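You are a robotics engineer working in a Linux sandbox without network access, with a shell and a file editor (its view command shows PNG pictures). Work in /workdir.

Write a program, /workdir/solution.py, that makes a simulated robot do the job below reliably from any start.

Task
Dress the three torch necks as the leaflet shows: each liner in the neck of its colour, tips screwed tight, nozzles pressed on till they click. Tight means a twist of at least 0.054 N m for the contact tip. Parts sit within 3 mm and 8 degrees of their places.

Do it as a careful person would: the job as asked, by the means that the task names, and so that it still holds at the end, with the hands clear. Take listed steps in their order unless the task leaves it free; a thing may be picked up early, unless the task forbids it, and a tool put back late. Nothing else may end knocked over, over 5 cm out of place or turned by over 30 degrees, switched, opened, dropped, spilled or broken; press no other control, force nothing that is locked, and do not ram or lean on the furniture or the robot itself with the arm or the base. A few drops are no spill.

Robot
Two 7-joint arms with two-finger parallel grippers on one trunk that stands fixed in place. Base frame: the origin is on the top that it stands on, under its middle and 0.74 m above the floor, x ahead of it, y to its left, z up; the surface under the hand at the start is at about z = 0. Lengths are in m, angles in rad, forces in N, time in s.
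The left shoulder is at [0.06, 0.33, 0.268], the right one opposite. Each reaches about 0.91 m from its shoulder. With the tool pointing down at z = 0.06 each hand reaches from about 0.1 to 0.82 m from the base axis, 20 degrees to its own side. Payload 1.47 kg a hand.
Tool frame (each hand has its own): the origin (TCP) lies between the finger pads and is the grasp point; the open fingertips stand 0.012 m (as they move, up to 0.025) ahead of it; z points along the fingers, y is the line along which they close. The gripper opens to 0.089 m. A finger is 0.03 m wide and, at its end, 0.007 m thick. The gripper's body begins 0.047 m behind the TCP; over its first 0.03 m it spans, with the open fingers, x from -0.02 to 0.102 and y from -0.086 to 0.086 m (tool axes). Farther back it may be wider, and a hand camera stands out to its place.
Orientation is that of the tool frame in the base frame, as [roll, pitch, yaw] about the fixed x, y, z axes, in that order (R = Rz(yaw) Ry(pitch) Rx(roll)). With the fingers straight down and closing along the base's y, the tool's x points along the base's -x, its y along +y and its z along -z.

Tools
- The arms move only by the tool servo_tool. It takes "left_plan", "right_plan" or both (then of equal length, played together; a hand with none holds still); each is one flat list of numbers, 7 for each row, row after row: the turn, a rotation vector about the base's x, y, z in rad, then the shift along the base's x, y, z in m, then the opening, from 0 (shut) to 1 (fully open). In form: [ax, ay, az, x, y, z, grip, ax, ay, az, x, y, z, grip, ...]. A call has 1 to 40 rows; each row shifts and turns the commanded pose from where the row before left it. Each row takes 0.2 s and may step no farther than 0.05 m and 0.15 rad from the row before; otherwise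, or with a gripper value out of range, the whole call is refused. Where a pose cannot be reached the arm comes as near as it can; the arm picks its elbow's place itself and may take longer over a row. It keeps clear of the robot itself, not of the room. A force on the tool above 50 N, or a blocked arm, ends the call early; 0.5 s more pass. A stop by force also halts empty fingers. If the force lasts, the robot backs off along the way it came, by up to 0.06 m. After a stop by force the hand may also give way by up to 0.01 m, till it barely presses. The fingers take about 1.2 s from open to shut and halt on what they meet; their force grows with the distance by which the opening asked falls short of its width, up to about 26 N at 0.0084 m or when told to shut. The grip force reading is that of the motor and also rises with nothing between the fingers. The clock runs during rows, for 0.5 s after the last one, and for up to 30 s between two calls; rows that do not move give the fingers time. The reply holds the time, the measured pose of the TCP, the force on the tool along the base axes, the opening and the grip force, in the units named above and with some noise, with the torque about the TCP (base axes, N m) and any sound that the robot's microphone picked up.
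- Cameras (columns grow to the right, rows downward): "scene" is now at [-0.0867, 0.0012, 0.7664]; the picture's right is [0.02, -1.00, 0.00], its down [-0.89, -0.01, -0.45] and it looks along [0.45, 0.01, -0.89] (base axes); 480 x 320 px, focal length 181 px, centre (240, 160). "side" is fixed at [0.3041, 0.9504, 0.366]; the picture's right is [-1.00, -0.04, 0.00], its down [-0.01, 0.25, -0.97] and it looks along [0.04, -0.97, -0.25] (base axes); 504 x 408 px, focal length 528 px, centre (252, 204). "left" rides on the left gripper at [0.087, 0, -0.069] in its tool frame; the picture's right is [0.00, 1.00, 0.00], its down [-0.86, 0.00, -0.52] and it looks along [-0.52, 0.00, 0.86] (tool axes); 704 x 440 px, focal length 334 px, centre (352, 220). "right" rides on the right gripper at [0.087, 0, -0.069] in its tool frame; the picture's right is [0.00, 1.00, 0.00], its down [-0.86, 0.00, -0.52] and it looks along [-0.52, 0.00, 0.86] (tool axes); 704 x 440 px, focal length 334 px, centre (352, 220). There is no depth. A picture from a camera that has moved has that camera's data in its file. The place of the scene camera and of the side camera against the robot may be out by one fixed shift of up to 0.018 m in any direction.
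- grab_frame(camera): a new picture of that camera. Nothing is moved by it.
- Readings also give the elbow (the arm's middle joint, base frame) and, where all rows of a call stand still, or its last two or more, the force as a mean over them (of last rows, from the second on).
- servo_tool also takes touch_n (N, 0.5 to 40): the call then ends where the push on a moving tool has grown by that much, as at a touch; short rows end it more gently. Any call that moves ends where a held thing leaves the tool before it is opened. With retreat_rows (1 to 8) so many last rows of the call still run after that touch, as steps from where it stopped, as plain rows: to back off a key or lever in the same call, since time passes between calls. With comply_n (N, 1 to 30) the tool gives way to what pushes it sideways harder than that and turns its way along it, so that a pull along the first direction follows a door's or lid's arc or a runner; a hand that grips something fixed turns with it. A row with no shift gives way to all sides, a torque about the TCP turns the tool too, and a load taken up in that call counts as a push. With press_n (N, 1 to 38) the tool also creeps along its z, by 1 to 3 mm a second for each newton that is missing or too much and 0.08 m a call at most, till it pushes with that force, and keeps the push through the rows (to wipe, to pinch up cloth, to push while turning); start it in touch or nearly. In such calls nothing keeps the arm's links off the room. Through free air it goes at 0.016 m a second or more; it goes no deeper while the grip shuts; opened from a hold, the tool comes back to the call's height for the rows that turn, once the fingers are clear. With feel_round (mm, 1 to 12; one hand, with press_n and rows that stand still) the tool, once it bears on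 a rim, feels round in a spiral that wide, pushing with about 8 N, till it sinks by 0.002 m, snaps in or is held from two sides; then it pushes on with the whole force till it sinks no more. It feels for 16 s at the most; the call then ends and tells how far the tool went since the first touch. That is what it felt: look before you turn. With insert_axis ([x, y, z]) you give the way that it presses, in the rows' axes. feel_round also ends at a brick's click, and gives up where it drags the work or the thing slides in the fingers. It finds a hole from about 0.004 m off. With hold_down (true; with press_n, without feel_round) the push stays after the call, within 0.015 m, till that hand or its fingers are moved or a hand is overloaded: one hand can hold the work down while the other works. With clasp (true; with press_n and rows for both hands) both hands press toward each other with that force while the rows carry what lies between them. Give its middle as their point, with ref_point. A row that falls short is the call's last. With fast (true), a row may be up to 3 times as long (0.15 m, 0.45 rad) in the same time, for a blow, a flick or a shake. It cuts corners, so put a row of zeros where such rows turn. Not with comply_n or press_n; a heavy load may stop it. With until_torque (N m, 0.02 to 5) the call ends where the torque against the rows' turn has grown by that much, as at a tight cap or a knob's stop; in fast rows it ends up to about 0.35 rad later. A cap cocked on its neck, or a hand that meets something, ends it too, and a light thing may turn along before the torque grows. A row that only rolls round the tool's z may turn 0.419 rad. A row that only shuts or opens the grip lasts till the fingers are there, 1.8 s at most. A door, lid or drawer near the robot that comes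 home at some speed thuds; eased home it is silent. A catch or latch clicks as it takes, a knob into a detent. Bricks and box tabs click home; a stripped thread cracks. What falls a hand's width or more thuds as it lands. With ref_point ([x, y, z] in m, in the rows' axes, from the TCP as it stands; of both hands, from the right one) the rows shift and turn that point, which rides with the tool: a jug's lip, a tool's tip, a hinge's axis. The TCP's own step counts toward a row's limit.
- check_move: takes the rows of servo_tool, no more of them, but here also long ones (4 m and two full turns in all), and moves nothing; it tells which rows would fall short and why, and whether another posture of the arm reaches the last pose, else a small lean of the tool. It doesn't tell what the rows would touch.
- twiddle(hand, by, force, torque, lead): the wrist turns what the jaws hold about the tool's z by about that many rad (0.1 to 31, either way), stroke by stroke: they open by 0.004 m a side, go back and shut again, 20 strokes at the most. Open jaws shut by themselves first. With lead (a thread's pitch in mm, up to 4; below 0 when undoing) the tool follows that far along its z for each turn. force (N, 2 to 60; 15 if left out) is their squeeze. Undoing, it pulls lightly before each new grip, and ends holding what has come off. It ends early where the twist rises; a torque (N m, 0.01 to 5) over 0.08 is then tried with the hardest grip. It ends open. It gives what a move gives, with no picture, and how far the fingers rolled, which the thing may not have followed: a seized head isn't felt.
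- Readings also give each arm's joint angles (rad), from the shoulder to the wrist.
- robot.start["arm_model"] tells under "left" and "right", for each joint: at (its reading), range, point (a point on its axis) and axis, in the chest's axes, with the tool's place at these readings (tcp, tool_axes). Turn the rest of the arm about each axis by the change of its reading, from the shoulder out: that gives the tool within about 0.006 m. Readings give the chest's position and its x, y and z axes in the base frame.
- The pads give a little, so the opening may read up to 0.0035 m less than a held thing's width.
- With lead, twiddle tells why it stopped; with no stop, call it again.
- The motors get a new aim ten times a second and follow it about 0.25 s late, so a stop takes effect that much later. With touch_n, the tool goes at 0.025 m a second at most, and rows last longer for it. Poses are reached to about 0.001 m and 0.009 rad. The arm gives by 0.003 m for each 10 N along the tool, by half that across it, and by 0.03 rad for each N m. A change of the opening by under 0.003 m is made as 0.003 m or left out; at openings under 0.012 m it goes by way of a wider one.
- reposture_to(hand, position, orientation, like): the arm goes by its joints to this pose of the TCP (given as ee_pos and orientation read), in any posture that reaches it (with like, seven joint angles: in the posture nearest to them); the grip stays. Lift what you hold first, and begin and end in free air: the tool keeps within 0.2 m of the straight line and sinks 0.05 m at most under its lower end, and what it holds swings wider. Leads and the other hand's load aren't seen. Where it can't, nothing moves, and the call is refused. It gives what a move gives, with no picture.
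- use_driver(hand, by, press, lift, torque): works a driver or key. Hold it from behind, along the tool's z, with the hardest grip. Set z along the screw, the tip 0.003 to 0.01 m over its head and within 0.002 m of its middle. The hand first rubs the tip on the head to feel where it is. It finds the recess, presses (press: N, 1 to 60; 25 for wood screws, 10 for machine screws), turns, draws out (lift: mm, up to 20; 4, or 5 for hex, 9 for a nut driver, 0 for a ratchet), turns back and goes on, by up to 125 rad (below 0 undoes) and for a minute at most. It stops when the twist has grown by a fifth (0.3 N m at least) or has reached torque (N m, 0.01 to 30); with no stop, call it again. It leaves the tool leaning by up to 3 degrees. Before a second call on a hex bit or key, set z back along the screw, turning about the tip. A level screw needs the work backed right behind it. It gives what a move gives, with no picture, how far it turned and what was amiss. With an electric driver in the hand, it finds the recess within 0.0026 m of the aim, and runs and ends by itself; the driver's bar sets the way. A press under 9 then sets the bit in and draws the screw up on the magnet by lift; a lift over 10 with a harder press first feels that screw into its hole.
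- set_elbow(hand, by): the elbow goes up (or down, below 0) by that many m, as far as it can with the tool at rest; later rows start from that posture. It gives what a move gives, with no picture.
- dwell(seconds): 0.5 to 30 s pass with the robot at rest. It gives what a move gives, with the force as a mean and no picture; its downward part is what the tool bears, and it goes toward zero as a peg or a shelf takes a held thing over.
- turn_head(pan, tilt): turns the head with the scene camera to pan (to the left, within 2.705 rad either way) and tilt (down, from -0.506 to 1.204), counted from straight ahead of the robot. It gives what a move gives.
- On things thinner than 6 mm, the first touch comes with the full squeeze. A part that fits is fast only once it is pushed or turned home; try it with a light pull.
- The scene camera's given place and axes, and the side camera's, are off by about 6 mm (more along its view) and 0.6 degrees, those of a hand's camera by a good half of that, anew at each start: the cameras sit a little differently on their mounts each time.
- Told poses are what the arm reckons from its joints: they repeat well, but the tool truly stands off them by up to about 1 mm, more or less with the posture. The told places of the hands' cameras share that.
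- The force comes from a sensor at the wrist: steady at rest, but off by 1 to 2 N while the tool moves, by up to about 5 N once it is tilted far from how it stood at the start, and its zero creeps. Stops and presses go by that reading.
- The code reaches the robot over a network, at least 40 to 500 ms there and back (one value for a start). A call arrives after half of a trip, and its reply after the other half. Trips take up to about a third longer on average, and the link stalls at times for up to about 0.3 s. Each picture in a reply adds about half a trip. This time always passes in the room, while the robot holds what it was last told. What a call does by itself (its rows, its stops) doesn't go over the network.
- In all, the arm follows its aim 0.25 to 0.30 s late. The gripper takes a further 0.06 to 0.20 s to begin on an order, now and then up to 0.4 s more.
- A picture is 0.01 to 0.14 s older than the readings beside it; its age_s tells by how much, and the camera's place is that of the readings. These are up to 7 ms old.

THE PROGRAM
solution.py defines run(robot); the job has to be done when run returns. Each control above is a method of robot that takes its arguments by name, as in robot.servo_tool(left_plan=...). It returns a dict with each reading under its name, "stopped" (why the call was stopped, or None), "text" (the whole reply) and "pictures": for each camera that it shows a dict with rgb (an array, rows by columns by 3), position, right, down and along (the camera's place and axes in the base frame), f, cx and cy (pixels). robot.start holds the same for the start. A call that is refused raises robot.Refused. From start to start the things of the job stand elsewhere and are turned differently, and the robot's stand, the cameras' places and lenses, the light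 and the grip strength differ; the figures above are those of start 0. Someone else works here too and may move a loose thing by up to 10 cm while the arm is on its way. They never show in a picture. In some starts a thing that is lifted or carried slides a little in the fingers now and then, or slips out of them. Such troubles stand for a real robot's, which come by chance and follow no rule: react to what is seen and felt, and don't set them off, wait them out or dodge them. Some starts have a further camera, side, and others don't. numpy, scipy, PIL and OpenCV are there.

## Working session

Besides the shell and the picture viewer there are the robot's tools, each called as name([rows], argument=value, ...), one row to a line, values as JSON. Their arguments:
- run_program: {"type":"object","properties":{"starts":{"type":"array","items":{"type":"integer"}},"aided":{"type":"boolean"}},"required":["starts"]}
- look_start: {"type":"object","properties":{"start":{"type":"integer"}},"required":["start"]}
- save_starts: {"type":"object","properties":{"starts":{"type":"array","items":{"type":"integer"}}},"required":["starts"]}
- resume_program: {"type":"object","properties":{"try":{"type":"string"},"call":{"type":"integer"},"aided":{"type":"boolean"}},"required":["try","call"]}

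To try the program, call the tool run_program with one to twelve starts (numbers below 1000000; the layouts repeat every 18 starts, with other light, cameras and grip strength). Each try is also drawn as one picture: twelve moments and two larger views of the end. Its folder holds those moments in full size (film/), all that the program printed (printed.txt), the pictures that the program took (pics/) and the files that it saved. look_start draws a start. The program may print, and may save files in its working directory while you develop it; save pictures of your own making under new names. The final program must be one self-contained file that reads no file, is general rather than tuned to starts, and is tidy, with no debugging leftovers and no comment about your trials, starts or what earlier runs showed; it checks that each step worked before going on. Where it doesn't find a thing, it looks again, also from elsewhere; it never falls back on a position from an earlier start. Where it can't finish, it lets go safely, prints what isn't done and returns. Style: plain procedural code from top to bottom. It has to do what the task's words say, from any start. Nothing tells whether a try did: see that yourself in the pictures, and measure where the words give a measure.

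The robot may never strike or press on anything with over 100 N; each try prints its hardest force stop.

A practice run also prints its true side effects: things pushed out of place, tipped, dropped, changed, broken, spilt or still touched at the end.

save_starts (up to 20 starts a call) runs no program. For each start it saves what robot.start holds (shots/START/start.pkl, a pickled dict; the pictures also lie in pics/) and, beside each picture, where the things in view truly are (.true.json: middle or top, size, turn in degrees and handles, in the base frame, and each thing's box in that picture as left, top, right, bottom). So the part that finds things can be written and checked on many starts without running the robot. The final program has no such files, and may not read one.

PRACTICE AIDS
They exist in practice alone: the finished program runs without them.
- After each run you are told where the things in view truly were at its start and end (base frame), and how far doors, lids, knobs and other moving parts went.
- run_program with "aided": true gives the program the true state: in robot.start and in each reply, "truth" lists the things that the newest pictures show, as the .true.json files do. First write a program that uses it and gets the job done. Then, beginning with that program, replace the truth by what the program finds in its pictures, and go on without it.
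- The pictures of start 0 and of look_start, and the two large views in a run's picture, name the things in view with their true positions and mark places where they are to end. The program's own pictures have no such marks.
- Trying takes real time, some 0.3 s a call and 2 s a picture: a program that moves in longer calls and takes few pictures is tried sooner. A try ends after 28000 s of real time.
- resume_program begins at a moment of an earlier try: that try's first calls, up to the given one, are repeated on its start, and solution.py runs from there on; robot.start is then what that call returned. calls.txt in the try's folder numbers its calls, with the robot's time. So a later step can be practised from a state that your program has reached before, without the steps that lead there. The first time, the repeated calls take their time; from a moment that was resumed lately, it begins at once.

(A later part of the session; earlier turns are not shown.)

```bash
cd /workdir && cat src/90_job.py; cat dev/proof.py; cat dev/build.sh
```

```text
# ---------------------------------------------------------------- the job

def holder(job):
    return next((hand for hand in HANDS if job["held"][hand]), None)


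def fetch(job, kind):
    """Get a part of this kind into a hand that holds it by its top; that hand."""
    for _ in range(5):
        if not holder(job):
            pick(job, kind)
        hand = holder(job)
        held = job["held"][hand]
        if held["use"] == "shift" or held["troubles"] > 2:
            put_down(job, hand)
        elif held["use"] == "pass":
            pass_over(job, hand)
        else:
            return hand
    raise Trouble(f"the {kind} still lies awkwardly")


def take_note(job, trouble):
    """Shun the postures in which a trouble came up, and count it against the hold on the part."""
    print(f"{trouble}; trying again")
    if not isinstance(trouble, Slip):
        for hand, goal in job["goal"].items():
            job["failed"][hand].append(goal)
    if holder(job):
        job["held"][holder(job)]["troubles"] += 1


def untangle(job):
    """Take the empty hands away, first the one that is the farthest over on the other's side."""
    for hand in sorted(HANDS, key=lambda hand: tool_pose(job, hand)[1, 3] * job["arms"][hand]["foot"][1]):
        with suppress(Trouble):
            if not job["held"][hand]:
                park(job, hand)


def dress(job, kind, colour):
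    """Put one part onto one neck, beginning anew from wherever a trouble leaves things.

    Where a part may be on the neck already, the neck is checked as often as `doubts` says before another is fetched.
    """
    job["failed"], job["clicked"], doubts, hand = {hand: [] for hand in HANDS}, False, 0, None
    for _ in range(20):
        try:
            if doubts and not holder(job):
                hand = other(hand)
                bring_to_neck(job, hand, kind, colour)
            else:
                hand, doubts = fetch(job, kind), 1
                bring_to_neck(job, hand, kind, colour)
                doubts = 2
                set_on(job, hand, colour)
            if finish(job, hand, kind, colour):
                job["dressed"][colour].append(kind)
                return
            print(f"the {kind} isn't to be seen on the {colour} neck")
            doubts -= 1
            if doubts:
                note_loss(job, kind, job["necks"][colour])
        except SETBACKS as trouble:
            take_note(job, trouble)
            make_safe(job)
            if len(job["failed"]["left"]) > 1 and not isinstance(trouble, Slip):
                untangle(job)
    raise Hopeless(f"the {kind} for the {colour} neck gave too much trouble")


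def let_go_safely(job):
    """Put down whatever is held, and take both hands away."""
    for hand in HANDS * 2:
        try:
            make_safe(job)
            if job["held"][hand]:
                put_down(job, hand)
            park(job, hand)
        except SETBACKS as trouble:
            print(trouble)


def new_job(robot):
    """All that is known at the start; till the table is seen, the room above it counts as taken."""
    arms = {hand: arm_model(robot.start, hand) for hand in HANDS}
    job = {"robot": robot, "reading": robot.start, "arms": arms, "stand": stand_boxes(arms),
           "park": {hand: park_posture(arms[hand]) for hand in HANDS},
           "furniture": [box(np.eye(4), [x, -1, 0], [1, 1, z]) for x, z in ((0.2, 0.18), (0.48, 0.28), (0.62, 1.5))],
           "block": None, "plate": None, "ledges": [], "necks": {},
           "dressed": {colour: [] for colour in NECK_COLOURS}, "clicked": False,
           "parts": [], "lost": [], "tours": {}, "scans": 0,
           "held": dict.fromkeys(HANDS), "grip": dict.fromkeys(HANDS, 1.0),
           "goal": {}, "failed": {hand: [] for hand in HANDS},
           "ahead": {hand: [] for hand in HANDS}, "mounts": {}, "tints": {}, "bias": {},
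           "random": np.random.default_rng(0)}
    job["aim"] = {hand: tool_pose(job, hand) for hand in HANDS}
    return job


def run(robot):
    job = new_job(robot)
    steps = {colour: [colour + " liner", "ring", "diffuser", "tip", "nozzle"] for colour in NECK_COLOURS}
    for _ in range(2):
        try:
            survey(job)
            break
        except SETBACKS as trouble:
            print(trouble)
            make_safe(job)
    for step, colour in product(range(5), job["necks"]):
        if len(job["dressed"][colour]) == step:
            try:
                dress(job, steps[colour][step], colour)
            except Hopeless as reason:
                print(reason)
                let_go_safely(job)
    let_go_safely(job)
    missing = [f"{kind} on the {colour} neck"
               for colour in steps for kind in steps[colour] if kind not in job["dressed"][colour]]
    print("Not done: " + ", ".join(missing) if missing else "All three necks are dressed.")
exec(open('/workdir/dev/load.py').read())
ims=[]
for d in sorted(glob.glob(f'/workdir/runs/{sys.argv[1]}_*')):
    s=int(d.split('start')[-1]); job=fake_job(s%18); N=np.array(list(job['necks'].values()))
    calls=[l.split() for l in open(d+'/calls.txt')]; first=next((int(c[0]) for c in calls if c[3]=='twiddle'),len(calls))
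    n=sum(c[3]=='grab_frame' for c in calls[:first])
    fs=sorted([f for f in glob.glob(d+'/pics/*.png') if not os.path.basename(f).startswith('000')],key=lambda f:int(os.path.basename(f).split('_')[0]))
    best=[]
    for k in range(max(0,n-14),n):
        p=json.load(open(fs[k][:-3]+'json')); p=p.get('camera',p) if isinstance(p.get('camera'),dict) else p
        v={'camera':pose(np.array([p['right'],p['down'],p['along']]).T,p['position']),'f':p['f'],'centre':np.array([p['cx'],p['cy']])}
        P=np.vstack([N+.075*Z,N+.15*Z]); uv=project(v,P)
        if in_picture(v,uv,5).all(): best.append((min(norm(uv[:3]-uv[3:]).min(),norm(uv[0]-uv[1]),norm(uv[1]-uv[2])),k,uv))
    if not best: print('none',s); continue
    _,k,uv=max(best,key=lambda b:b[0]); im=cv2.imread(fs[k]); c=(uv.min(0)+uv.max(0))/2; w=max((uv.max(0)-uv.min(0))*[1,1.5])/2+25
    M=np.array([[-210/w,0,210+c[0]*210/w],[0,-210/w,140+c[1]*210/w]]); ims.append(label(cv2.warpAffine(im,M,(420,280),flags=cv2.INTER_CUBIC),s))
cv2.imwrite('/workdir/v/a.png',tile(ims,3))
#!/bin/bash
# build.sh [debug [RUN CALL [experiment.py]]]
cd /workdir; cat src/*.py > solution.py
[ "$1" = debug ] && cat dev/debug.py >> solution.py
if [ -n "$2" ]; then python3 - "$2" "$3" >> solution.py <<'P'
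import sys,pickle,base64,zlib,glob
d=glob.glob(f'/workdir/runs/{sys.argv[1]}*')[0]; f=open(d+'/dump.pkl','rb'); n=int(sys.argv[2]); job=None
while True:
    try: e=pickle.load(f)
    except EOFError: break
    if e[0] in('dress','mark','height') and e[1]==n: job=e[2][0]
assert job is not None
print('import base64,zlib\n_JOB=_pk.loads(zlib.decompress(base64.b64decode(%r)))'%base64.b64encode(zlib.compress(pickle.dumps(job))))
print(f'''_S['n']={n}
def new_job(robot):
    _JOB['robot']=robot; _S['job']=_JOB; return _JOB
def survey(job): pass
''')
P
fi
[ -n "$4" ] && cat "$4" >> solution.py
python3 -c "compile(open('/workdir/solution.py').read(),'s','exec')"
```

```bash
cd /workdir && cat dev/load.py; cat dev/debug.py; awk '{printf "%s:%s:%s ", $1, $2, substr($4,1,4)}' runs/043_start139/calls.txt | fold -w 230 | sed -n 1,60p | head -60
```

```text
import pickle,glob,time,json,sys,os
for f in sorted(glob.glob('/workdir/src/*.py')): exec(compile(open(f).read(),f,'exec'))
np.set_printoptions(suppress=True,linewidth=200)
def mvec(M):
    D=inverse(CAMERA)@M; return (np.r_[D[:3,3],rotvec(D[:3,:3])]*1000).round(2)
def mount_of(m):
    m=np.array(m)*1e-3
    return CAMERA@pose(turn(m[3:]),m[:3])
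def truths(layout):
    T={}
    for f in glob.glob(f'/workdir/shots/{layout%18}/pics/*.true.json'):
        for t in json.load(open(f))['things']: T[(t['name'],tuple(t['centre']))]=t
    out=[]
    for t in T.values():
        n=t['name']; k=n.replace(' wire','') if 'liner' in n else n.split()[-1]
        if k=='leaflet': out.append((k,t)); continue
        a=heading(np.radians(t['yaw'])) if t['tilt']>45 else Z
        out.append((k,pose(frame(a,X if a[2] else Z),np.array(t['centre'])-a*length(k)/2)))
    return out
def bgr(view,sc=1): return cv2.resize((np.clip(view['rgb'][...,::-1],0,1)*255).astype(np.uint8),None,fx=sc,fy=sc,interpolation=cv2.INTER_CUBIC)
def dots(im,uv,sc=1,col=(0,0,255),r=0):
    for u in (np.reshape(uv,(-1,2))+.5)*sc-.5:
        if abs(u).max()<1e4: cv2.circle(im,(int(round(u[0])),int(round(u[1]))),r,col,-1)
def drawbox(im,view,b,sc=1,col=(0,255,0)):
    T,h=b; C=np.array([[i,j,k] for i in(-1,1) for j in(-1,1) for k in(-1,1)])
    P=apply(T,C*h)
    if apply(inverse(view['camera']),P)[:,2].min()<.01: return
    uv=project(view,P)
    for i in range(8):
        for j in range(i):
            if abs(C[i]-C[j]).sum()==2: cv2.line(im,tuple(((uv[i]*sc+.5)).astype(int)),tuple((uv[j]*sc+.5).astype(int)),col,1,cv2.LINE_AA)
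def tile(ims,cols):
    h=max(i.shape[0] for i in ims); w=max(i.shape[1] for i in ims); M=np.zeros((-(-len(ims)//cols)*h,cols*w,3),np.uint8)
    for k,i in enumerate(ims): M[k//cols*h:k//cols*h+i.shape[0],k%cols*w:k%cols*w+i.shape[1]]=i
    return M
def fake_job(layout,dressed=()):
    st=pickle.load(open(f'/workdir/shots/{layout}/start.pkl','rb')); arms={k:arm_model(st,k) for k in HANDS}
    tr=truths(layout); nb=[T for k,T in tr if k=='blue liner'][0][:3,3]*[1,1,0]; N=nb+[-.065,-.25,0]; lf=[T for k,T in tr if k=='leaflet'][0]
    necks={'blue':N+.085*Y,'red':N,'yellow':N-.085*Y}; T=pose(p=N)
    F=[box(T,[-0.025,-0.137,0],[0.061,0.137,0.008]),box(T,[-0.007,-0.12,0],[0.046,0.12,0.034])]+[box(T @ pose(p=[x, y, 0]), [-0.007, -0.007, 0], [0.007, 0.007, 0.013]) for x, y in product((-0.014, 0.05), (-0.126, 0.126))]+[box(pose(p=f),[-0.009,-0.013,0],[0.038,0.013,0.07]) for f in necks.values()]
    a=np.radians(lf['yaw']+90); TL=pose(turn(a*Z),np.array(lf['centre'])*[1,1,0]-.0965*heading(a))@pose(turn((LEAFLET_LEAN-np.pi/2)*Y))
    F+=bound_boxes(N)+[box(pose(p=nb),[-.017,-.076,0],[.017,.076,.022]),box(TL,[-.004,-.216,-.17],[LEAFLET_SLANT+.008,.216,.004])]
    job={'reading':dict(st),'arms':arms,'held':{h:None for h in HANDS},'necks':necks,'dressed':{c:list(dressed) for c in necks},'stand':stand_boxes(arms),'furniture':F,
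      'parts':[{'kind':k,'pose':T,'fit':1} for k,T in tr if k!='leaflet'],'goal':{},'failed':{h:[] for h in HANDS},'random':np.random.default_rng(0),'bias':{h:np.zeros(3) for h in HANDS},'park':{h:park_posture(arms[h]) for h in HANDS}}
    for h in HANDS: put(job,h,job['park'][h])
    return job
def put(job,h,q):
    T=tool_poses(job['arms'][h],q)[0]; job['reading'].update({h+'_joint angles':q,h+'_ee_pos':T[:3,3],h+'_orientation':Rotation.from_matrix(T[:3,:3]).as_euler('xyz')})
def rundir(r): return sorted(glob.glob(f'/workdir/runs/{r}*'),key=len)[0]
def dumps(r,tags=None):
    d=rundir(r); out=[]
    with open(d+'/dump.pkl','rb') as f:
        while True:
            try: e=pickle.load(f)
            except EOFError: break
            if tags is None or e[0] in tags: out.append(e)
    return out
def revive(r,job,v,neck=None,keep=True):
    f=picfile(r,v['n'])
    v=dict(v); v['rgb']=cv2.GaussianBlur(cv2.imread(f)[...,::-1].astype(np.float32)/255,(0,0),0.6); C=v['camera']
    v['depth']=depth_picture(v,v['boxes']+room_boxes(job,neck=neck,loose=False),v['balls']) if not keep else None
    if keep:
        prepare(job,v,room_boxes(job,neck=neck,loose=False)); v['camera']=C
    return v
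def crop(v,pt,half=45,sc=3,marks=()):
    im=bgr(v,sc)
    for P,col in marks: dots(im,project(v,P),sc,col)
    u=((project(v,pt)+.5)*sc).astype(int); H=half*sc
    im=cv2.copyMakeBorder(im,H,H,H,H,0); u=np.clip(u,0,[im.shape[1]-2*H,im.shape[0]-2*H])
    return im[u[1]:u[1]+2*H,u[0]:u[0]+2*H][::-1,::-1].copy()
def label(im,t): cv2.putText(im,str(t),(2,12),0,.42,(0,255,255),1); return im
def truth_of(tr,kind,p):
    T=[t for t in tr if (t['name'].replace(' wire','') if 'liner' in t['name'] else t['name'].split()[-1])==kind]
    return min(T,key=lambda t:norm(np.array(t['centre'])-p)) if T else None

_PF={}
def picfile(r,n):
    if r not in _PF:
        d=rundir(r); ns=[int(l.split()[0]) for l in open(d+'/log.txt') if l.split()[1:2]==['pic']]
        fs=sorted([f for f in glob.glob(d+'/pics/*.png') if not os.path.basename(f).startswith('000')],key=lambda f:int(os.path.basename(f).split('_')[0]))
        _PF[r]=dict(zip(ns,fs[len(fs)-len(ns):]))
    return _PF[r][n]

def renew(job,r):
    """give a dumped job the present arm model"""
    lay=int(rundir(r).split('start')[-1])%18; old=job['arms']
    for h in HANDS:
        a=old[h]; st={'arm_model':{h:{'point':a['points'],'axis':a['axes'],'tool_axes':a['tool'][:3,:3].T,'tcp':a['tool'][:3,3],'at':a['at'],'range':a['range']}},'chest axes':np.eye(3),'chest position':np.zeros(3)}
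        old[h]=arm_model(st,h)
    job['stand']=stand_boxes(old); return job


# ================================================================ dev only
import pickle as _pk, time as _tm, traceback as _tb
np.set_printoptions(suppress=True,linewidth=220)
_LOG=open('log.txt','w'); _S={'n':0,'truth':[],'k':0}
_T0=_tm.time()
def log(*a): print(*a,file=_LOG,flush=True)
def _mm(v,d=1): return (np.asarray(v)*1000).round(d)
def _kind(n): return n.replace(' wire','') if 'liner' in n else n.split()[-1]
def _near(kind,p):
    T=[t for t in _S['truth'] if _kind(t['name'])==kind]
    if not T: return ''
    t=min(T,key=lambda t:norm(np.array(t['centre'])-p)); return f"| truth d={_mm(np.array(t['centre'])-p)} tilt {t['tilt']} yaw {t['yaw']} z {t['foot_top_z']}"
def _state(job): return {k:v for k,v in job.items() if k!='robot' and k!='reading'}|{'reading':{k:v for k,v in job['reading'].items() if k!='pictures'}}
def _err(h,r):
    if 'job' not in _S: return ''
    T=tool_pose({'reading':r},h); A=_S['job']['aim'][h]
    return 'e %s %s'%(_mm(T[:3,3]-A[:3,3]),_mm(rotvec(T[:3,:3]@A[:3,:3].T),0))
class _Robot:
    def __init__(s,r): s._r=r; s.start=r.start; s.Refused=r.Refused
    def __getattr__(s,name):
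        def f(**kw):
            _S['n']+=1
            try: r=getattr(s._r,name)(**kw)
            except s._r.Refused as e: log(' ',_S['n'],name,'REFUSED',e,*([joints_of(_S['job'],kw['hand']).round(2),np.round(kw['like'],2)] if 'like' in kw else [])); raise
            if 'truth' in r: _S['truth']=r['truth']
            if name=='grab_frame': _S['pic']=r['pictures'][kw['camera']]; log(' ',_S['n'],'pic',kw['camera']); return r
            if name=='check_move':
                if 'fall short' in r['text']: log('  check',r['text'][:300])
                return r
            h=kw.get('hand') or ('left' if 'left_plan' in kw else 'right' if 'right_plan' in kw else _S.get('h','left')); _S['h']=h
            extra=[l[:110].replace(': the force on the tool changed by as much as was asked; the commanded pose is now the measured one',' touch').replace(': the force on the tool changed by as much as was asked; the commanded pose is now',' touch') for l in r['text'].split('\n') if l and not l.startswith(('left_','right_','clock','chest','head','left joints','right joints','hardest press','stops so far'))]
            opt={k:v for k,v in kw.items() if k in('touch_n','press_n','feel_round','torque','until_torque')}
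            log(' ',_S['n'],name[:5],h[0],r['clock'],_mm(r[h+'_ee_pos']),'F',r[h+'_ft_force'],'Tz',r[h+'_ft_torque'][2],'w',r[h+'_grip_width'],opt or '',_err(h,r),
                (np.round(r[h+'_joint angles'],2),np.round(kw.get('like',0),2)) if any('reach' in e or 'block' in e for e in extra) or (name=='reposture_to' and np.abs(np.array(kw['like'])-r[h+'_joint angles']).max()>.15) else '',extra or '')
            return r
        return f
def _wrap(name,after=None,before=None):
    f=globals()[name]
    def g(*a,**k):
        t=_tm.process_time()
        if before: before(*a,**k)
        else: log(name,*[x for x in a if isinstance(x,(str,float))])
        r=f(*a,**k)
        if after: after(r,*a,**k)
        return r
    globals()[name]=g
def _dump(tag,*things):
    def slim(x):
        if isinstance(x,dict) and 'rgb' in x: return {k:v for k,v in x.items() if k in('tool','camera','width','f','centre','hand','boxes','balls','tint','n')}
        if isinstance(x,dict) and 'robot' in x: return _state(x)
        if isinstance(x,list): return [slim(y) for y in x]
        return x
    with open('dump.pkl','ab') as f: _pk.dump((tag,_S['n'],[slim(x) for x in things],_S['truth']),f)
_nop=lambda *a,**k:None
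_wrap('snap',lambda r,*a:r.update(n=_S['n']),_nop)
_wrap('sift',lambda r,views,kind,L:log('   sift %.2f'%r[0],_mm(middle(kind,r[1])),r[1][:3,2].round(2),_near(kind,middle(kind,r[1]))),lambda views,kind,L:_dump('sift',views,kind,L,_S['job']))
_wrap('scan',None,lambda job,kind,spot,count,L:log('scan',_mm(spot,0),count,len(L)))
for _n in('pick','pass_over','put_down','bring_to_neck','set_on','finish','push_home','straighten','screw_tight','make_safe','examine'): _wrap(_n)
def _b(job,kind,colour): log('=====',kind,colour,'after call',_S['n'],'cpu',round(_tm.process_time()),'wall',round(_tm.time()-_T0)); _S['k']=0; _dump('dress',job,kind,colour)
_wrap('dress',None,_b); _wrap('new_job',lambda r,*a:_S.update(job=r),_nop)
def _a(r,job):
    log('necks',{c:_mm(p[:2]) for c,p in job['necks'].items()})
    for p in sorted(job['parts'],key=lambda p:p['kind']): log('   part',p['kind'],_mm(middle(p['kind'],p['pose']),0),p['pose'][:3,2].round(2),round(p['fit'],2))
_wrap('survey',_a)
def _a(r,job,view):
    if view['n']>40:
        for p in job['parts']:
            c=middle(p['kind'],p['pose'])
            if p['seen'] and (norm(c-eye(view))<.19 or p['fit']<SURE): log('   part',p['kind'],_mm(c),'yaw %.0f rise %.2f'%(np.degrees(np.arctan2(p['pose'][1,2],p['pose'][0,2])),p['pose'][2,2]),'seen %.2f fit %.2f'%(p['seen'],p['fit']),_near(p['kind'],c))
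_wrap('update_parts',_a,lambda job,view:_dump('update',job,view))
_wrap('plan_shove',lambda s,job,part:log('   shove',part['kind'],_mm(middle(part['kind'],part['pose'])),s and (s[0],_mm(s[3],0),s[2][:3,2].round(2))),_nop)
_wrap('plan_grasp',lambda g,job,part,**k:log('   plan',part['kind'],_mm(middle(part['kind'],part['pose'])[:2],0),g and (g['use'],g['hand'],round(float(g['cost']),1),'tilt %.0f'%np.degrees(np.arccos(-g['tool'][2,2])))),_nop)
def _a(r,job,hand,views):
    H=job['held'][hand]; T=shifted(tool_pose(job,hand),job['bias'].get(hand,0))@H['pose']; c=middle(H['kind'],T)
    log('   gauge fit %.2f'%r,'in tool',_mm(H['pose'][:3,3]),H['pose'][:3,2].round(3),'moved',_mm(H['pose'][:3,3]-_S['was'][:3,3]),'foot',_mm(T[:3,3]),T[:3,2].round(3),'bias',{h[0]:_mm(b) for h,b in job['bias'].items()},_near(H['kind'],c))
def _b(job,hand,views): _S['was']=job['held'][hand]['pose']; _dump('gauge',job,hand,views)
_wrap('gauge',_a,_b)
_wrap('lower',lambda r,job,hand,*d:log('   lowered to',_mm(foot_of(job,hand)),_near(job['held'][hand]['kind'],foot_of(job,hand))),_nop)
_wrap('height_on_neck',lambda r,job,kind,colour,views:log('   lift',r[0] and _mm(r[0]),_near(kind,job['necks'][colour]+(SEATS[kind]+length(kind)/2)*Z),'lean',(r[1][:2]*57).round(1)),lambda job,kind,colour,views:_dump('height',job,kind,colour,views))
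_wrap('free_fit',lambda r,views,kind,T:log('   free fit %.2f'%r[1],_mm(middle(kind,r[0])),r[0][:3,2].round(2),_near(kind,middle(kind,r[0]))),lambda views,kind,T:_dump('free',views,kind,T))
_print=print
def print(*a,**k):
    _print(*a,**k)
    if 'file' not in k:
        log('!!!',*a); _S['k']+=1
        if __import__('sys').exc_info()[0] in(ValueError,KeyError,IndexError): log('!!! CRASHLIKE',_tb.format_exc())
        if _S['k']>6 or isinstance(a[0],Hopeless): raise _Abort
class _Abort(BaseException): pass
_run=run
def run(robot):
    try: _run(_Robot(robot))
    except _Abort: pass
    except Exception: log("!!! CRASH",_tb.format_exc())
    finally: log('cpu',round(_tm.process_time()),'wall',round(_tm.time()-_T0))
1:1.8:repo 2:3.4:repo 3:5.0:repo 4:6.6:repo 5:8.2:repo 6:10.4:repo 7:12.7:repo 8:12.7:grab 9:15.7:repo 10:17.2:serv 11:17.3:grab 12:19.5:repo 13:20.7:serv 14:20.7:grab 15:22.7:repo 16:24.6:repo 17:26.1:serv 18:26.2:grab 19:29.4:re
po 20:31.7:repo 21:33.6:repo 22:35.3:repo 23:35.4:grab 24:38.3:repo 25:39.7:serv 26:39.8:grab 27:41.9:repo 28:43.1:serv 29:43.1:grab 30:45.2:repo 31:46.9:repo 32:48.5:serv 33:48.6:grab 34:63.5:repo 35:65.8:repo 36:68.3:serv 37:70.
9:repo 38:72.3:repo 39:74.6:repo 40:74.7:grab 41:76.8:serv 42:76.8:chec 43:79.2:serv 44:80.6:serv 45:82.1:serv 46:83.2:serv 47:85.4:serv 48:87.8:repo 49:90.6:repo 50:91.6:repo 51:93.4:serv 52:93.5:grab 53:95.6:repo 54:98.1:repo 55
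:99.8:repo 56:102.0:repo 57:104.8:repo 58:107.4:repo 59:110.0:repo 60:111.0:repo 61:111.0:grab 62:135.6:serv 63:136.7:repo 64:138.2:repo 65:141.2:serv 66:143.8:serv 67:145.6:serv 68:148.3:serv 69:149.5:serv 70:151.7:serv 71:157.0:
repo 72:158.7:repo 73:160.3:repo 74:161.9:repo 75:164.2:repo 76:166.9:repo 77:168.8:repo 78:170.5:repo 79:170.6:grab 80:176.8:repo 81:176.8:grab 82:180.9:serv 83:182.7:repo 84:183.8:repo 85:183.8:grab 86:185.6:serv 87:185.6:chec 8
8:188.0:serv 89:189.4:serv 90:190.8:serv 91:192.1:serv 92:193.8:repo 93:195.2:repo 94:197.7:repo 95:199.9:repo 96:202.2:repo 97:204.8:serv 98:204.8:grab 99:205.2:grab 100:205.6:chec 101:207.0:serv 102:207.0:grab 103:207.2:grab 104
:207.7:chec 105:208.4:serv 106:213.4:serv 107:214.6:serv 108:216.0:serv 109:216.1:grab 110:216.2:grab 111:219.8:repo 112:222.3:repo 113:223.6:serv 114:225.0:repo 115:226.1:repo 116:226.1:grab 117:227.8:serv 118:227.8:chec 119:230.
2:serv 120:231.6:serv 121:233.0:serv 122:234.4:serv 123:236.1:repo 124:238.1:repo 125:240.8:repo 126:242.7:repo 127:242.8:grab 128:242.9:grab 129:243.4:chec 130:245.6:serv 131:245.6:grab 132:245.8:grab 133:246.3:chec 134:247.1:ser
v 135:252.2:serv 136:253.2:serv 137:254.6:serv 138:254.7:grab 139:254.8:grab 140:258.8:repo 141:261.3:repo 142:262.6:serv 143:264.3:repo 144:265.2:repo 145:265.3:grab 146:266.9:serv 147:267.0:chec 148:269.4:serv 149:270.5:serv 150
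:271.9:serv 151:273.3:serv 152:276.2:repo 153:278.7:repo 154:280.3:repo 155:280.3:grab 156:280.7:grab 157:281.1:chec 158:283.3:serv 159:283.4:grab 160:283.6:grab 161:284.0:chec 162:284.8:serv 163:289.9:serv 164:290.9:serv 165:292.
3:serv 166:292.3:grab 167:292.5:grab 168:298.3:repo 169:300.6:repo 170:301.8:serv 171:303.7:repo 172:304.6:repo 173:304.7:grab 174:306.1:serv 175:306.1:chec 176:308.5:serv 177:309.9:serv 178:311.3:serv 179:313.1:repo 180:314.5:rep
o 181:317.5:repo 182:319.0:repo 183:321.6:repo 184:321.6:grab 185:321.8:grab 186:322.1:chec 187:323.5:serv 188:323.7:grab 189:323.9:grab 190:324.4:chec 191:325.2:serv 192:331.6:serv 193:332.8:serv 194:334.0:serv 195:334.0:grab 196
:334.2:grab 197:339.5:repo 198:341.8:repo 199:343.3:repo 200:344.6:serv 201:345.8:repo 202:347.2:repo 203:348.4:repo 204:348.5:grab 205:350.4:serv 206:350.5:chec 207:352.9:serv 208:354.3:serv 209:355.6:serv 210:357.2:repo 211:359.
3:repo 212:361.4:repo 213:363.6:repo 214:365.1:repo 215:365.2:grab 216:365.3:grab 217:365.7:chec 218:367.9:serv 219:367.9:grab 220:368.1:grab 221:368.5:chec 222:369.2:serv 223:375.8:serv 224:377.0:serv 225:378.2:serv 226:378.2:gra
b 227:378.4:grab 228:381.5:repo 229:384.1:repo 230:385.5:repo 231:386.8:serv 232:387.9:repo 233:389.2:repo 234:390.8:repo 235:391.9:repo 236:391.9:grab 237:393.2:serv 238:393.3:chec 239:395.7:serv 240:397.1:serv 241:398.4:serv 242
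:399.9:repo 243:401.2:repo 244:402.7:repo 245:406.0:repo 246:407.9:repo 247:407.9:grab 248:408.1:grab 249:408.6:chec 250:410.0:serv 251:410.1:grab 252:410.3:grab 253:410.8:chec 254:411.5:serv 255:411.6:grab 256:411.7:grab 257:412.
2:chec 258:413.0:serv 259:418.6:serv 260:419.8:serv 261:421.8:serv 262:421.8:grab 263:422.0:grab 264:427.5:repo 265:430.1:repo 266:432.6:repo 267:434.4:repo 268:435.9:serv 269:437.9:repo 270:440.3:repo 271:441.8:repo 272:441.9:gra
b 273:445.4:serv 274:445.4:chec 275:447.8:serv 276:449.4:serv 277:450.9:serv 278:452.6:repo 279:457.3:repo 280:460.5:repo 281:461.9:repo 282:463.4:repo 283:466.0:serv 284:466.1:grab 285:466.3:grab 286:466.7:chec 287:468.1:serv 288
:468.2:grab 289:468.4:grab 290:468.9:chec 291:469.6:serv 292:469.7:grab 293:469.9:grab 294:470.4:chec 295:471.2:serv 296:474.7:serv 297:477.2:serv 298:478.4:serv 299:479.6:serv 300:479.6:grab 301:479.8:grab 302:484.0:repo 303:485.
7:repo 304:487.4:repo 305:489.3:repo 306:490.9:serv 307:492.6:repo 308:494.0:repo 309:494.1:grab 310:495.8:serv 311:495.8:chec 312:498.2:serv 313:499.6:serv 314:501.1:serv 315:503.0:repo 316:505.2:repo 317:507.2:repo 318:508.4:ser
v 319:510.8:serv 320:513.5:repo 321:516.0:repo 322:517.8:repo 323:520.7:repo 324:522.4:repo 325:524.2:repo 326:527.2:repo 327:528.8:repo 328:531.4:repo 329:533.2:serv 330:534.8:serv 331:534.8:grab 332:535.0:grab 333:538.1:repo 334
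:539.8:repo 335:541.6:repo 336:543.2:serv 337:545.4:repo 338:546.9:repo 339:548.5:repo 340:548.5:grab 341:550.2:serv 342:550.2:chec 343:552.6:serv 344:554.0:serv 345:556.1:serv 346:561.1:repo 347:562.0:repo 348:564.7:repo 349:566.
5:repo 350:568.2:serv 351:568.3:grab 352:568.5:grab 353:569.0:chec 354:570.3:serv 355:570.4:grab 356:570.6:grab 357:571.2:chec 358:571.9:serv 359:576.9:serv 360:578.1:serv 361:579.3:serv 362:579.4:grab 363:579.6:grab 364:585.4:rep
o 365:587.2:repo 366:589.5:repo 367:590.5:serv 368:594.8:repo 369:596.0:repo 370:596.0:grab 371:597.5:serv 372:597.5:chec 373:599.9:serv 374:601.3:serv 375:602.6:serv 376:606.9:repo 377:609.2:repo 378:611.6:repo 379:613.7:repo 380
:616.1:serv 381:618.5:repo 382:620.0:repo 383:622.3:repo 384:622.3:grab 385:622.5:grab 386:623.8:serv 387:626.3:serv 388:627.7:serv 389:628.9:serv 390:630.0:serv 391:631.9:repo 392:634.2:repo 393:636.0:repo 394:638.0:repo 395:639.
8:repo 396:641.5:repo 397:642.4:repo 398:646.1:repo 399:648.6:repo 400:650.1:repo 401:651.7:repo 402:653.3:serv 403:653.4:grab 404:653.5:grab 405:653.9:chec 406:655.3:serv 407:655.4:grab 408:655.5:grab 409:655.9:chec 410:656.6:ser
v 411:660.3:serv 412:670.5:serv 413:672.0:serv 414:673.6:serv 415:675.2:serv 416:675.3:grab 417:675.5:grab 418:677.4:serv 419:679.1:serv 420:750.2:twid 421:751.4:serv 422:752.9:serv 423:753.0:grab 424:753.2:grab 425:759.2:repo 426
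:760.6:repo 427:762.2:repo 428:763.7:repo 429:765.2:repo 430:766.8:serv 431:769.8:repo 432:771.2:repo 433:773.3:repo 434:773.5:grab 435:774.8:serv 436:774.9:chec 437:777.3:serv 438:778.6:serv 439:780.1:serv 440:785.3:repo 441:787.
4:repo 442:789.0:repo 443:789.8:serv 444:791.4:repo 445:792.9:repo 446:794.4:repo 447:794.5:grab 448:794.6:grab 449:796.0:serv 450:798.4:serv 451:799.8:serv 452:801.0:serv 453:802.3:serv 454:804.2:repo 455:805.9:repo 456:808.3:rep
o 457:810.2:repo 458:812.1:repo 459:814.0:repo 460:814.9:repo 461:818.6:repo 462:820.9:repo 463:823.2:repo 464:824.9:repo 465:826.6:serv 466:826.7:grab 467:826.9:grab 468:827.5:chec 469:828.9:serv 470:828.9:grab 471:829.2:grab 472
:829.7:chec 473:830.5:serv 474:831.8:serv 475:835.3:serv 476:836.5:serv 477:842.9:serv 478:844.5:serv 479:846.1:serv 480:847.6:serv 481:847.7:grab 482:847.9:grab 483:850.1:serv 484:851.9:serv 485:930.0:twid 486:931.1:serv 487:932.
7:serv 488:932.8:grab 489:933.0:grab 490:936.6:repo 491:938.1:repo 492:940.5:repo 493:941.9:repo 494:943.5:serv 495:945.5:repo 496:947.0:repo 497:947.0:grab 498:949.3:serv 499:950.1:serv 500:950.2:chec 501:952.7:serv 502:953.5:ser
v 503:954.5:serv 504:955.9:serv 505:957.4:serv 506:959.9:repo 507:962.0:repo 508:963.0:repo 509:964.6:serv 510:966.7:serv 511:967.9:serv 512:969.0:serv 513:969.1:grab 514:970.9:serv 515:972.3:repo 516:974.6:repo 517:974.7:grab 518
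:976.1:serv 519:976.2:chec 520:978.5:serv 521:980.0:serv 522:981.3:serv 523:984.8:repo 524:986.6:repo 525:988.6:repo 526:990.0:repo 527:991.5:serv 528:993.3:repo 529:994.8:repo 530:996.2:repo 531:996.3:grab 532:996.4:grab 533:997.
7:serv 534:1000.1:serv 535:1001.9:serv 536:1003.0:serv 537:1004.2:serv 538:1006.1:repo 539:1007.6:repo 540:1009.2:repo 541:1010.9:repo 542:1012.9:repo 543:1014.8:repo 544:1015.7:repo 545:1017.9:repo 546:1020.2:repo 547:1022.4:repo
 548:1024.8:serv 549:1024.9:grab 550:1025.0:grab 551:1025.3:chec 552:1026.5:serv 553:1026.6:grab 554:1026.8:grab 555:1027.2:chec 556:1028.0:serv 557:1032.5:serv 558:1034.0:serv 559:1035.7:serv 560:1037.3:serv 561:1037.3:grab 562:1
037.6:grab 563:1039.6:serv 564:1041.4:serv 565:1112.6:twid 566:1113.6:serv 567:1115.2:serv 568:1115.3:grab 569:1115.5:grab 570:1122.1:repo 571:1124.4:repo 572:1126.0:repo 573:1127.6:serv 574:1131.2:repo 575:1133.6:repo 576:1135.3:
repo 577:1135.4:grab 578:1136.9:serv 579:1137.0:chec 580:1139.3:serv 581:1140.7:serv 582:1142.1:serv 583:1147.5:repo 584:1151.3:repo 585:1152.9:repo 586:1154.5:repo 587:1156.5:serv 588:1159.0:repo 589:1160.7:repo 590:1163.0:repo 5
91:1163.0:grab 592:1163.2:grab 593:1164.8:serv 594:1167.2:serv 595:1168.6:serv 596:1169.8:serv 597:1171.0:serv 598:1173.4:repo 599:1175.0:repo 600:1176.5:repo 601:1178.8:repo 602:1180.8:repo 603:1182.7:repo 604:1185.0:repo 605:118
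7.2:repo 606:1189.5:repo 607:1191.9:serv 608:1191.9:grab 609:1192.2:grab 610:1192.8:chec 611:1193.9:serv 612:1194.1:grab 613:1194.3:grab 614:1194.9:chec 615:1195.7:serv 616:1202.5:serv 617:1208.3:serv 618:1209.9:serv 619:1211.5:se
rv 620:1211.6:grab 621:1211.8:grab 622:1214.4:serv 623:1215.8:serv 624:1218.3:serv 625:1219.5:serv 626:1220.6:serv 627:1221.8:serv 628:1223.0:serv 629:1224.2:serv 630:1225.4:serv 631:1227.0:serv 632:1228.4:serv 633:1229.2:serv 634
:1229.3:grab 635:1229.5:grab 636:1236.1:repo 637:1238.7:repo 638:1240.2:repo 639:1243.5:repo 640:1246.5:repo 641:1246.6:grab 642:1249.4:serv 643:1249.5:chec 644:1251.8:serv 645:1253.2:serv 646:1254.6:serv 647:1258.7:repo 648:1260.
3:repo 649:1262.6:serv 650:1264.5:repo 651:1266.8:repo 652:1268.4:repo 653:1268.4:grab 654:1268.6:grab 655:1270.1:serv 656:1272.4:serv 657:1273.8:serv 658:1275.0:serv 659:1276.2:serv 660:1278.8:repo 661:1281.2:repo 662:1284.0:repo
 663:1286.6:repo 664:1288.5:repo 665:1290.7:repo 666:1293.0:repo 667:1295.2:repo 668:1297.6:serv 669:1297.7:grab 670:1297.9:grab 671:1298.5:chec 672:1299.7:serv 673:1299.7:grab 674:1299.9:grab 675:1300.6:chec 676:1301.4:serv 677:1
308.6:serv 678:1309.8:serv 679:1311.2:serv 680:1311.2:grab 681:1311.4:grab 682:1314.0:serv 683:1315.4:serv 684:1318.1:serv 685:1319.3:serv 686:1320.6:serv 687:1321.8:serv 688:1323.0:serv 689:1324.3:serv 690:1325.5:serv 691:1326.7:
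serv 692:1327.7:serv 693:1328.7:serv 694:1330.0:serv 695:1330.8:serv 696:1330.9:grab 697:1331.1:grab 698:1333.7:serv 699:1335.0:serv 700:1337.7:serv 701:1338.9:serv 702:1340.1:serv 703:1341.3:serv 704:1342.9:serv 705:1344.3:serv 7
06:1345.0:serv 707:1345.1:grab 708:1345.3:grab 709:1349.8:repo 710:1352.1:repo 711:1354.3:repo 712:1355.7:serv 713:1357.4:repo 714:1358.5:repo 715:1358.5:grab 716:1360.8:serv 717:1360.8:chec 718:1363.2:serv 719:1365.2:serv 720:136
6.5:serv 721:1370.1:repo 722:1372.0:repo 723:1373.6:serv 724:1376.0:serv 725:1377.2:serv 726:1378.5:serv 727:1378.6:grab 728:1381.4:repo 729:1383.3:repo 730:1385.0:repo 731:1387.5:repo 732:1389.1:serv 733:1392.6:repo 734:1395.0:re
po 735:1396.7:repo 736:1399.0:repo 737:1401.4:repo 738:1401.5:grab 739:1404.0:serv 740:1404.1:chec 741:1406.5:serv 742:1407.9:serv 743:1409.3:serv 744:1414.3:repo 745:1416.3:repo 746:1418.0:repo 747:1419.6:repo 748:1421.6:serv 749
:1424.1:repo 750:1426.3:repo 751:1427.9:repo 752:1428.0:grab 753:1428.2:grab 754:1430.5:serv 755:1432.9:serv 756:1434.3:serv 757:1435.5:serv 758:1437.4:serv 759:1439.2:repo 760:1440.9:repo 761:1443.3:repo 762:1445.4:repo 763:1447.
2:repo 764:1448.9:repo 765:1449.7:repo 766:1452.4:repo 767:1455.0:repo 768:1456.5:serv 769:1456.6:grab 770:1456.8:grab 771:1457.5:chec 772:1458.7:serv 773:1458.8:grab 774:1459.0:grab 775:1459.8:chec 776:1460.5:serv 777:1467.0:serv
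 778:1471.8:serv 779:1473.0:serv 780:1474.6:serv 781:1474.6:grab 782:1474.8:grab 783:1477.6:serv 784:1479.0:serv 785:1481.5:serv 786:1483.3:serv 787:1484.4:serv 788:1485.7:serv 789:1486.9:serv 790:1488.0:serv 791:1489.4:serv 792:1
490.4:serv 793:1491.6:serv 794:1492.9:serv 795:1493.7:serv 796:1493.8:grab 797:1494.0:grab 798:1496.9:serv 799:1498.2:serv 800:1500.8:serv 801:1502.0:serv 802:1503.2:serv 803:1504.3:serv 804:1505.5:serv 805:1506.6:serv 806:1507.8:
serv 807:1509.1:serv 808:1509.9:serv 809:1510.0:grab 810:1510.2:grab 811:1513.2:serv 812:1514.5:serv 813:1517.2:serv 814:1518.4:serv 815:1519.6:serv 816:1521.7:serv 817:1523.4:serv 818:1525.1:serv 819:1526.7:serv 820:1528.1:serv 8
21:1528.8:serv 822:1528.9:grab 823:1529.1:grab 824:1532.8:repo 825:1535.3:repo 826:1537.5:repo 827:1540.0:repo 828:1541.8:repo 829:1543.6:repo 830:1545.2:repo 
```

```bash
cd /workdir && cat src/40_vision.py; cat src/30_shapes.py
```

```text
# ---------------------------------------------------------------- pictures and edges

CAMERA = pose(turn(-0.54314 * Y) @ turn(np.pi / 2 * Z), [0.08665, 0, -0.0697])


def make_view(picture, ahead, width):
    """A hand camera's picture with the tool's pose, where the camera is told to stand so far `ahead` of CAMERA."""
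    axes = turn(rotvec(np.array([picture["right"], picture["down"], picture["along"]]).T))
    camera = pose(axes, picture["position"] - ahead * axes[:, 2])
    rgb = cv2.GaussianBlur(np.asarray(picture["rgb"], np.float32) / 255, (0, 0), 0.6)
    return {"rgb": rgb, "tool": camera @ inverse(CAMERA), "camera": camera, "width": width, "f": picture["f"],
            "centre": np.array([picture["cx"], picture["cy"]]) - 0.5,
            "depth": np.full(rgb.shape[:2], 9, np.float32)}


def eye(view):
    return view["camera"][:3, 3]


def project(view, points):
    q = apply(inverse(view["camera"]), points)
    return q[..., :2] / np.maximum(q[..., 2:], 1e-3) * view["f"] + view["centre"]


def rays(view, uv):
    flat = (np.asarray(uv) - view["centre"]) / view["f"]
    return unit(np.concatenate([flat, np.ones_like(flat[..., :1])], -1) @ view["camera"][:3, :3].T)


def on_level(view, uv, height):
    """Where the lines of sight through these pixels meet a level plane."""
    along = rays(view, uv)
    return eye(view) + along * (height - eye(view)[2]) / np.minimum(along[..., 2:], -1e-3)


def in_picture(view, uv, border=3):
    return ((uv > border) & (uv < 2 * view["centre"] - border)).all(-1)


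def sample(image, uv, how=cv2.INTER_LINEAR):
    flat = np.clip(uv, -9, 9999).astype(np.float32).reshape(-1, 2)
    maps = np.resize(flat, (len(flat) // 256 + 1, 256, 2))
    values = cv2.remap(image, maps, None, how, borderMode=cv2.BORDER_REPLICATE)
    return values.reshape(-1, *image.shape[2:])[:len(flat)].reshape(np.shape(uv)[:-1] + image.shape[2:])


def depth_picture(view, boxes, balls=()):
    """For each pixel, how far away the nearest of these things is."""
    rows, columns = view["rgb"].shape[:2]
    pixels = grid(np.arange(1, rows, 2) - 0.5, np.arange(1, columns, 2) - 0.5)[..., ::-1]
    directions = rays(view, pixels)
    depth = np.full(pixels.shape[:2], np.inf, np.float32)
    for T, half in boxes:
        uv = project(view, apply(T, grid(*[[-1, 1]] * 3).reshape(-1, 3) * half)) / 2
        low, high = np.clip([uv.min(0) - 1, uv.max(0) + 2], 0, 9999).astype(int)
        patch = np.s_[low[1]:high[1], low[0]:high[0]]
        depth[patch] = np.minimum(depth[patch], box_hits(eye(view), directions[patch], T, half))
    for centre, size in balls:
        depth = np.minimum(depth, ball_hits(eye(view), directions, centre, size))
    depth = cv2.erode(np.minimum(depth, 9).astype(np.float32), np.ones((3, 3), np.uint8))
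    return cv2.resize(depth, (columns, rows), interpolation=cv2.INTER_NEAREST)


def in_sight(view, points):
    """Which points lie in the picture and are hidden by nothing known."""
    uv = project(view, points)
    return in_picture(view, uv) & (norm(points - eye(view)) < sample(view["depth"], uv, cv2.INTER_NEAREST) + 2 * MM)


def image_edges(view, points, tangents):
    """Pixels of edge points, and the directions across the edges there."""
    uv = project(view, points)
    along = unit(project(view, points + tangents * 1e-4) - uv)
    return uv, along[..., ::-1] * [1, -1]


def find_edges(view, uv, normals, reach):
    """How far along each normal the likeliest edge lies, and how strong it is."""
    steps = np.arange(-reach - 1, reach + 1.01, 0.5)
    line = uv[:, None] + steps[None, :, None] * normals[:, None]
    along = (normals[:, ::-1] * [1, -1])[:, None]
    values = sum(sample(view["rgb"], line + k * along, cv2.INTER_CUBIC) for k in (-1, 0, 1)) / 3
    slope = norm(values[:, 2:] - values[:, :-2])
    steps = steps[1:-1]
    peak = (slope[:, 1:-1] >= slope[:, :-2]) & (slope[:, 1:-1] >= slope[:, 2:])
    merit = peak * np.sqrt(slope[:, 1:-1]) * np.exp(-0.7 * (steps[1:-1] / reach) ** 2)
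    best = merit.argmax(1) + 1
    a, b, c = (slope[np.arange(len(uv)), best + k] for k in (-1, 0, 1))
    return steps[best] + 0.5 * np.clip(0.5 * (a - c) / (a - 2 * b + c - 1e-9), -1, 1), b * (merit.max(1) > 0)


def fit_edges(items, spread, reaches):
    """Adjust unknowns, expected near zero within `spread`, till the items' edges lie on those in the pictures.

    An item is a view, a function that gives its edges for a pose, and a function that gives its pose for the
    unknowns. Returns the unknowns and, for each item, the share of its edges that were found.
    """
    spread = np.array(spread, float)
    x = np.zeros(len(spread))
    for reach in reaches:
        slopes, offsets, weights, counts = [np.zeros((0, len(x)))], [[]], [[]], []
        for view, edges, place in items:
            T = place(x * spread)
            points, tangents = edges(view, T)
            counts.append(len(points))
            if len(points):
                uv, normals = image_edges(view, apply(T, points), tangents @ T[:3, :3].T)
                offset, strength = find_edges(view, uv, normals, reach)
                moved = [project(view, apply(place((x + 0.01 * d) * spread), points)) for d in np.eye(len(x))]
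                slopes.append(((np.array(moved) - uv) * normals).sum(-1).T / 0.01)
                offsets.append(offset)
                weights.append(np.clip(strength / 0.04 - 0.3, 0, 1))
        J, offset, weight = np.vstack(slopes), np.concatenate(offsets), np.concatenate(weights)
        step = np.zeros(len(x))
        for _ in range(6):
            w = weight / (1 + ((offset - J @ step) / (0.2 + 0.25 * reach)) ** 2) ** 2
            step = np.linalg.solve(J.T @ (w[:, None] * J) + np.eye(len(x)), J.T @ (w * offset) - x)
        x += step
    found = np.split(weight * (np.abs(offset - J @ step) < 0.9), np.cumsum(counts)[:-1])
    return x * spread, [share.sum() / max(len(share), 12) for share in found]


def finger_edges(view, _):
    """Straight edges of the two fingers that the hand's own camera sees against the room."""
    lines = [((16, 7, -16.9), (16, 7, -5.4), 16), ((16, 2.8, -2.93), (16, 5.8, -2.93), 5),
             ((9, 0, -1.97), (-9, 0, -1.97), 16), ((-14.15, 0, -8), (-14.15, 0, -30), 16)]
    if view["width"] < 0.06:
        lines += [((7.9, 13, -11.9), (7.9, 11.5, -11.9), 5), ((7.9, 14, -13.9), (7.9, 14, -25.9), 16)]
    tip = [0, view["width"] / 2, finger_end(view["width"])]
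    points = np.vstack([np.linspace(a, b, n) for a, b, n in lines]) * MM + tip
    tangents = np.vstack([np.tile(unit(np.subtract(b, a)), (n, 1)) for a, b, n in lines])
    return np.vstack([points, points * [1, -1, 1]]), np.vstack([tangents, tangents * [1, -1, 1]])


def camera_mount(views):
    """Where the camera truly sits on its hand, from the fingers' edges in views taken with the told mount."""
    def mount(x):
        return CAMERA @ pose(turn(x[3:]), x[:3])

    def contrast(x):
        total = 0
        for view in views:
            T = view["camera"] @ inverse(mount(x))
            points, tangents = finger_edges(view, T)
            uv, normals = image_edges(view, apply(T, points), tangents @ T[:3, :3].T)
            inner, outer = np.sort([sample(view["rgb"], uv + k * normals).max(-1) for k in (-3, 3)], axis=0)
            total += np.clip(np.log((outer + 0.02) / (inner + 0.02)), 0, 0.7).mean()
        return total

    shifts = np.arange(-8, 8.1, 1.6) * MM
    first = max((np.array([a, b, c, 0, 0, 0]) for a in shifts for b in shifts for c in shifts[1::2]), key=contrast)
    items = [(view, finger_edges, lambda x, view=view: view["camera"] @ inverse(mount(first + x))) for view in views]
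    x, found = fit_edges(items, [0.01] * 3 + [0.01] * 3, (5, 4, 3, 2, 1.5, 1.5))
    return mount(first + x), np.mean(found)


# ---------------------------------------------------------------- shapes of the parts

# Outer profile from foot to top as (height, radius), and the bores at the foot and at the top, in mm.
LINER = ([(0, 2.5), (50, 2.5)], (0, 0))
SHAPES = {
    "blue liner": LINER, "red liner": LINER, "yellow liner": LINER,
    "ring": ([(0, 11.5), (12, 11.5)], (7.3, 7.3)),
    "diffuser": ([(0, 10), (14, 10)], (7.3, 7.3)),
    "tip": ([(0, 6.6), (14, 6.6), (14, 6), (25.4, 6), (37.2, 3.6)], (4.5, 0)),
    "nozzle": ([(0, 12.8), (12, 12.8), (12, 12), (32, 12), (54, 9.3)], (0, 7.6)),
    "collar": ([(77, 11.2), (92, 11.2)], (0, 0)),
    "stem": ([(92, 6.85), (117, 6.85), (118.5, 5.65), (118.5, 4.25), (127, 4.0)], (0, 0)),
}
# The height of each part's foot when it is home, and how much of its length the fingers leave bare to put it there.
SEATS = {"blue liner": 0.092, "red liner": 0.092, "yellow liner": 0.092,
         "ring": 0.092, "diffuser": 0.104, "tip": 0.118, "nozzle": 0.104}
BARE = {"blue liner": 0.034, "red liner": 0.034, "yellow liner": 0.034,
        "ring": 0.003, "diffuser": 0.004, "tip": 0.016, "nozzle": 0.027}


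def profile(kind):
    return np.array(SHAPES[kind][0], float) * MM


def length(kind):
    return profile(kind)[-1, 0]


def radius(kind):
    return profile(kind)[:, 1].max()


def middle(kind, T):
    return apply(T, length(kind) / 2 * Z)


def part_box(kind, T, margin=0.0):
    r = radius(kind) + margin
    return box(T, [-r, -r, profile(kind)[0, 0] - margin], [r, r, length(kind) + margin])


def flipped(kind, T):
    """The same room taken up, end for end."""
    return T @ pose(turn(np.pi * X), length(kind) * Z)


def inside_solid(kind, points, eyes):
    """Whether the way from each point to its eye leads through the solid; all in the solid's axes."""
    heights, radii = profile(kind).T
    ways = eyes[:, None] - points
    nearest = -(points[..., :2] * ways[..., :2]).sum(-1) / ((ways[..., :2] ** 2).sum(-1) + 1e-12)
    levels = (heights - points[..., 2:]) / (ways[..., 2:] + 1e-12)
    steps = np.concatenate([np.maximum(nearest, 2e-4)[..., None], levels], axis=-1)
    probes = points[..., None, :] + steps[..., None] * ways[..., None, :]
    wall = np.interp(probes[..., 2], heights + np.linspace(-1e-6, 1e-6, len(heights)), radii, left=0, right=0)
    off_axis = norm(probes[..., :2])
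    through_bore = (off_axis[..., 1:] < (min(SHAPES[kind][1]) + 0.1) * MM).all(-1)
    return ((steps > 1e-4) & (steps < 1) & (off_axis < wall - 0.2 * MM)).any(-1) & ~through_bore


def contour(kind, eyes, spacing):
    """Points on the edges that a round solid shows to each eye, their directions, which are seen, which bound it."""
    corners = profile(kind)
    bearing, distance = np.arctan2(eyes[:, 1], eyes[:, 0])[:, None], norm(eyes[:, :2])[:, None] + 1e-9
    points, tangents, seen, bounding = [], [], [], []

    def add(angles, r, h, tangent, visible, outer):
        c, s = np.cos(angles), np.sin(angles)
        points.append(np.stack([r * c, r * s, h + 0 * c], -1))
        outward, around, up = tangent
        tangents.append(np.stack([outward * c - around * s, outward * s + around * c, up + 0 * c], -1))
        seen.append(np.broadcast_to(visible, c.shape))
        bounding.append(np.broadcast_to(outer, c.shape))

    for low, high in zip(corners, corners[1:]):
        count = int((high[0] - low[0]) / spacing)
        if count:
            h, r = (low + (np.arange(count)[:, None] + 0.5) / count * (high - low)).T
            slope = (high[1] - low[1]) / (high[0] - low[0])
            cosine = (r + (eyes[:, 2:] - h) * slope) / distance
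            for side in (1, -1):
                add(bearing + side * np.arccos(np.clip(cosine, -1, 1)), r, h, (slope, 0, 1), np.abs(cosine) < 1, True)
    faces = unit(np.diff(np.vstack([corners[0] * [1, 0], corners, corners[-1] * [1, 0]]), axis=0))
    for (h, r), below, above in zip(corners, faces, faces[1:]):
        if below[1] * above[0] - below[0] * above[1] > 0.4:
            angles = bearing + np.linspace(0, 2 * np.pi, max(8, int(6.28 * r / spacing)), endpoint=False)
            facing = [face[0] * (distance * np.cos(angles - bearing) - r) - face[1] * (eyes[:, 2:] - h) > 0
                      for face in (below, above)]
            add(angles, r, h, (0, 1, 0), facing[0] | facing[1], facing[0] != facing[1])
    for bore, h, side in zip(np.array(SHAPES[kind][1]) * MM, corners[[0, -1], 0], (-1, 1)):
        if bore:
            angles = bearing + np.linspace(0, 2 * np.pi, max(8, int(4 * bore / spacing)), endpoint=False)
            rise = side * (eyes[:, 2:] - h)
            through = 2 * min(SHAPES[kind][1]) * MM * np.cos(angles - bearing) * rise > 1.1 * length(kind) * distance
            add(angles, bore, h, (0, 1, 0), (rise > 0.3 * distance) | ((rise < 0) & through), False)
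    return tuple(np.concatenate(column, axis=1) for column in (points, tangents, seen, bounding))
```

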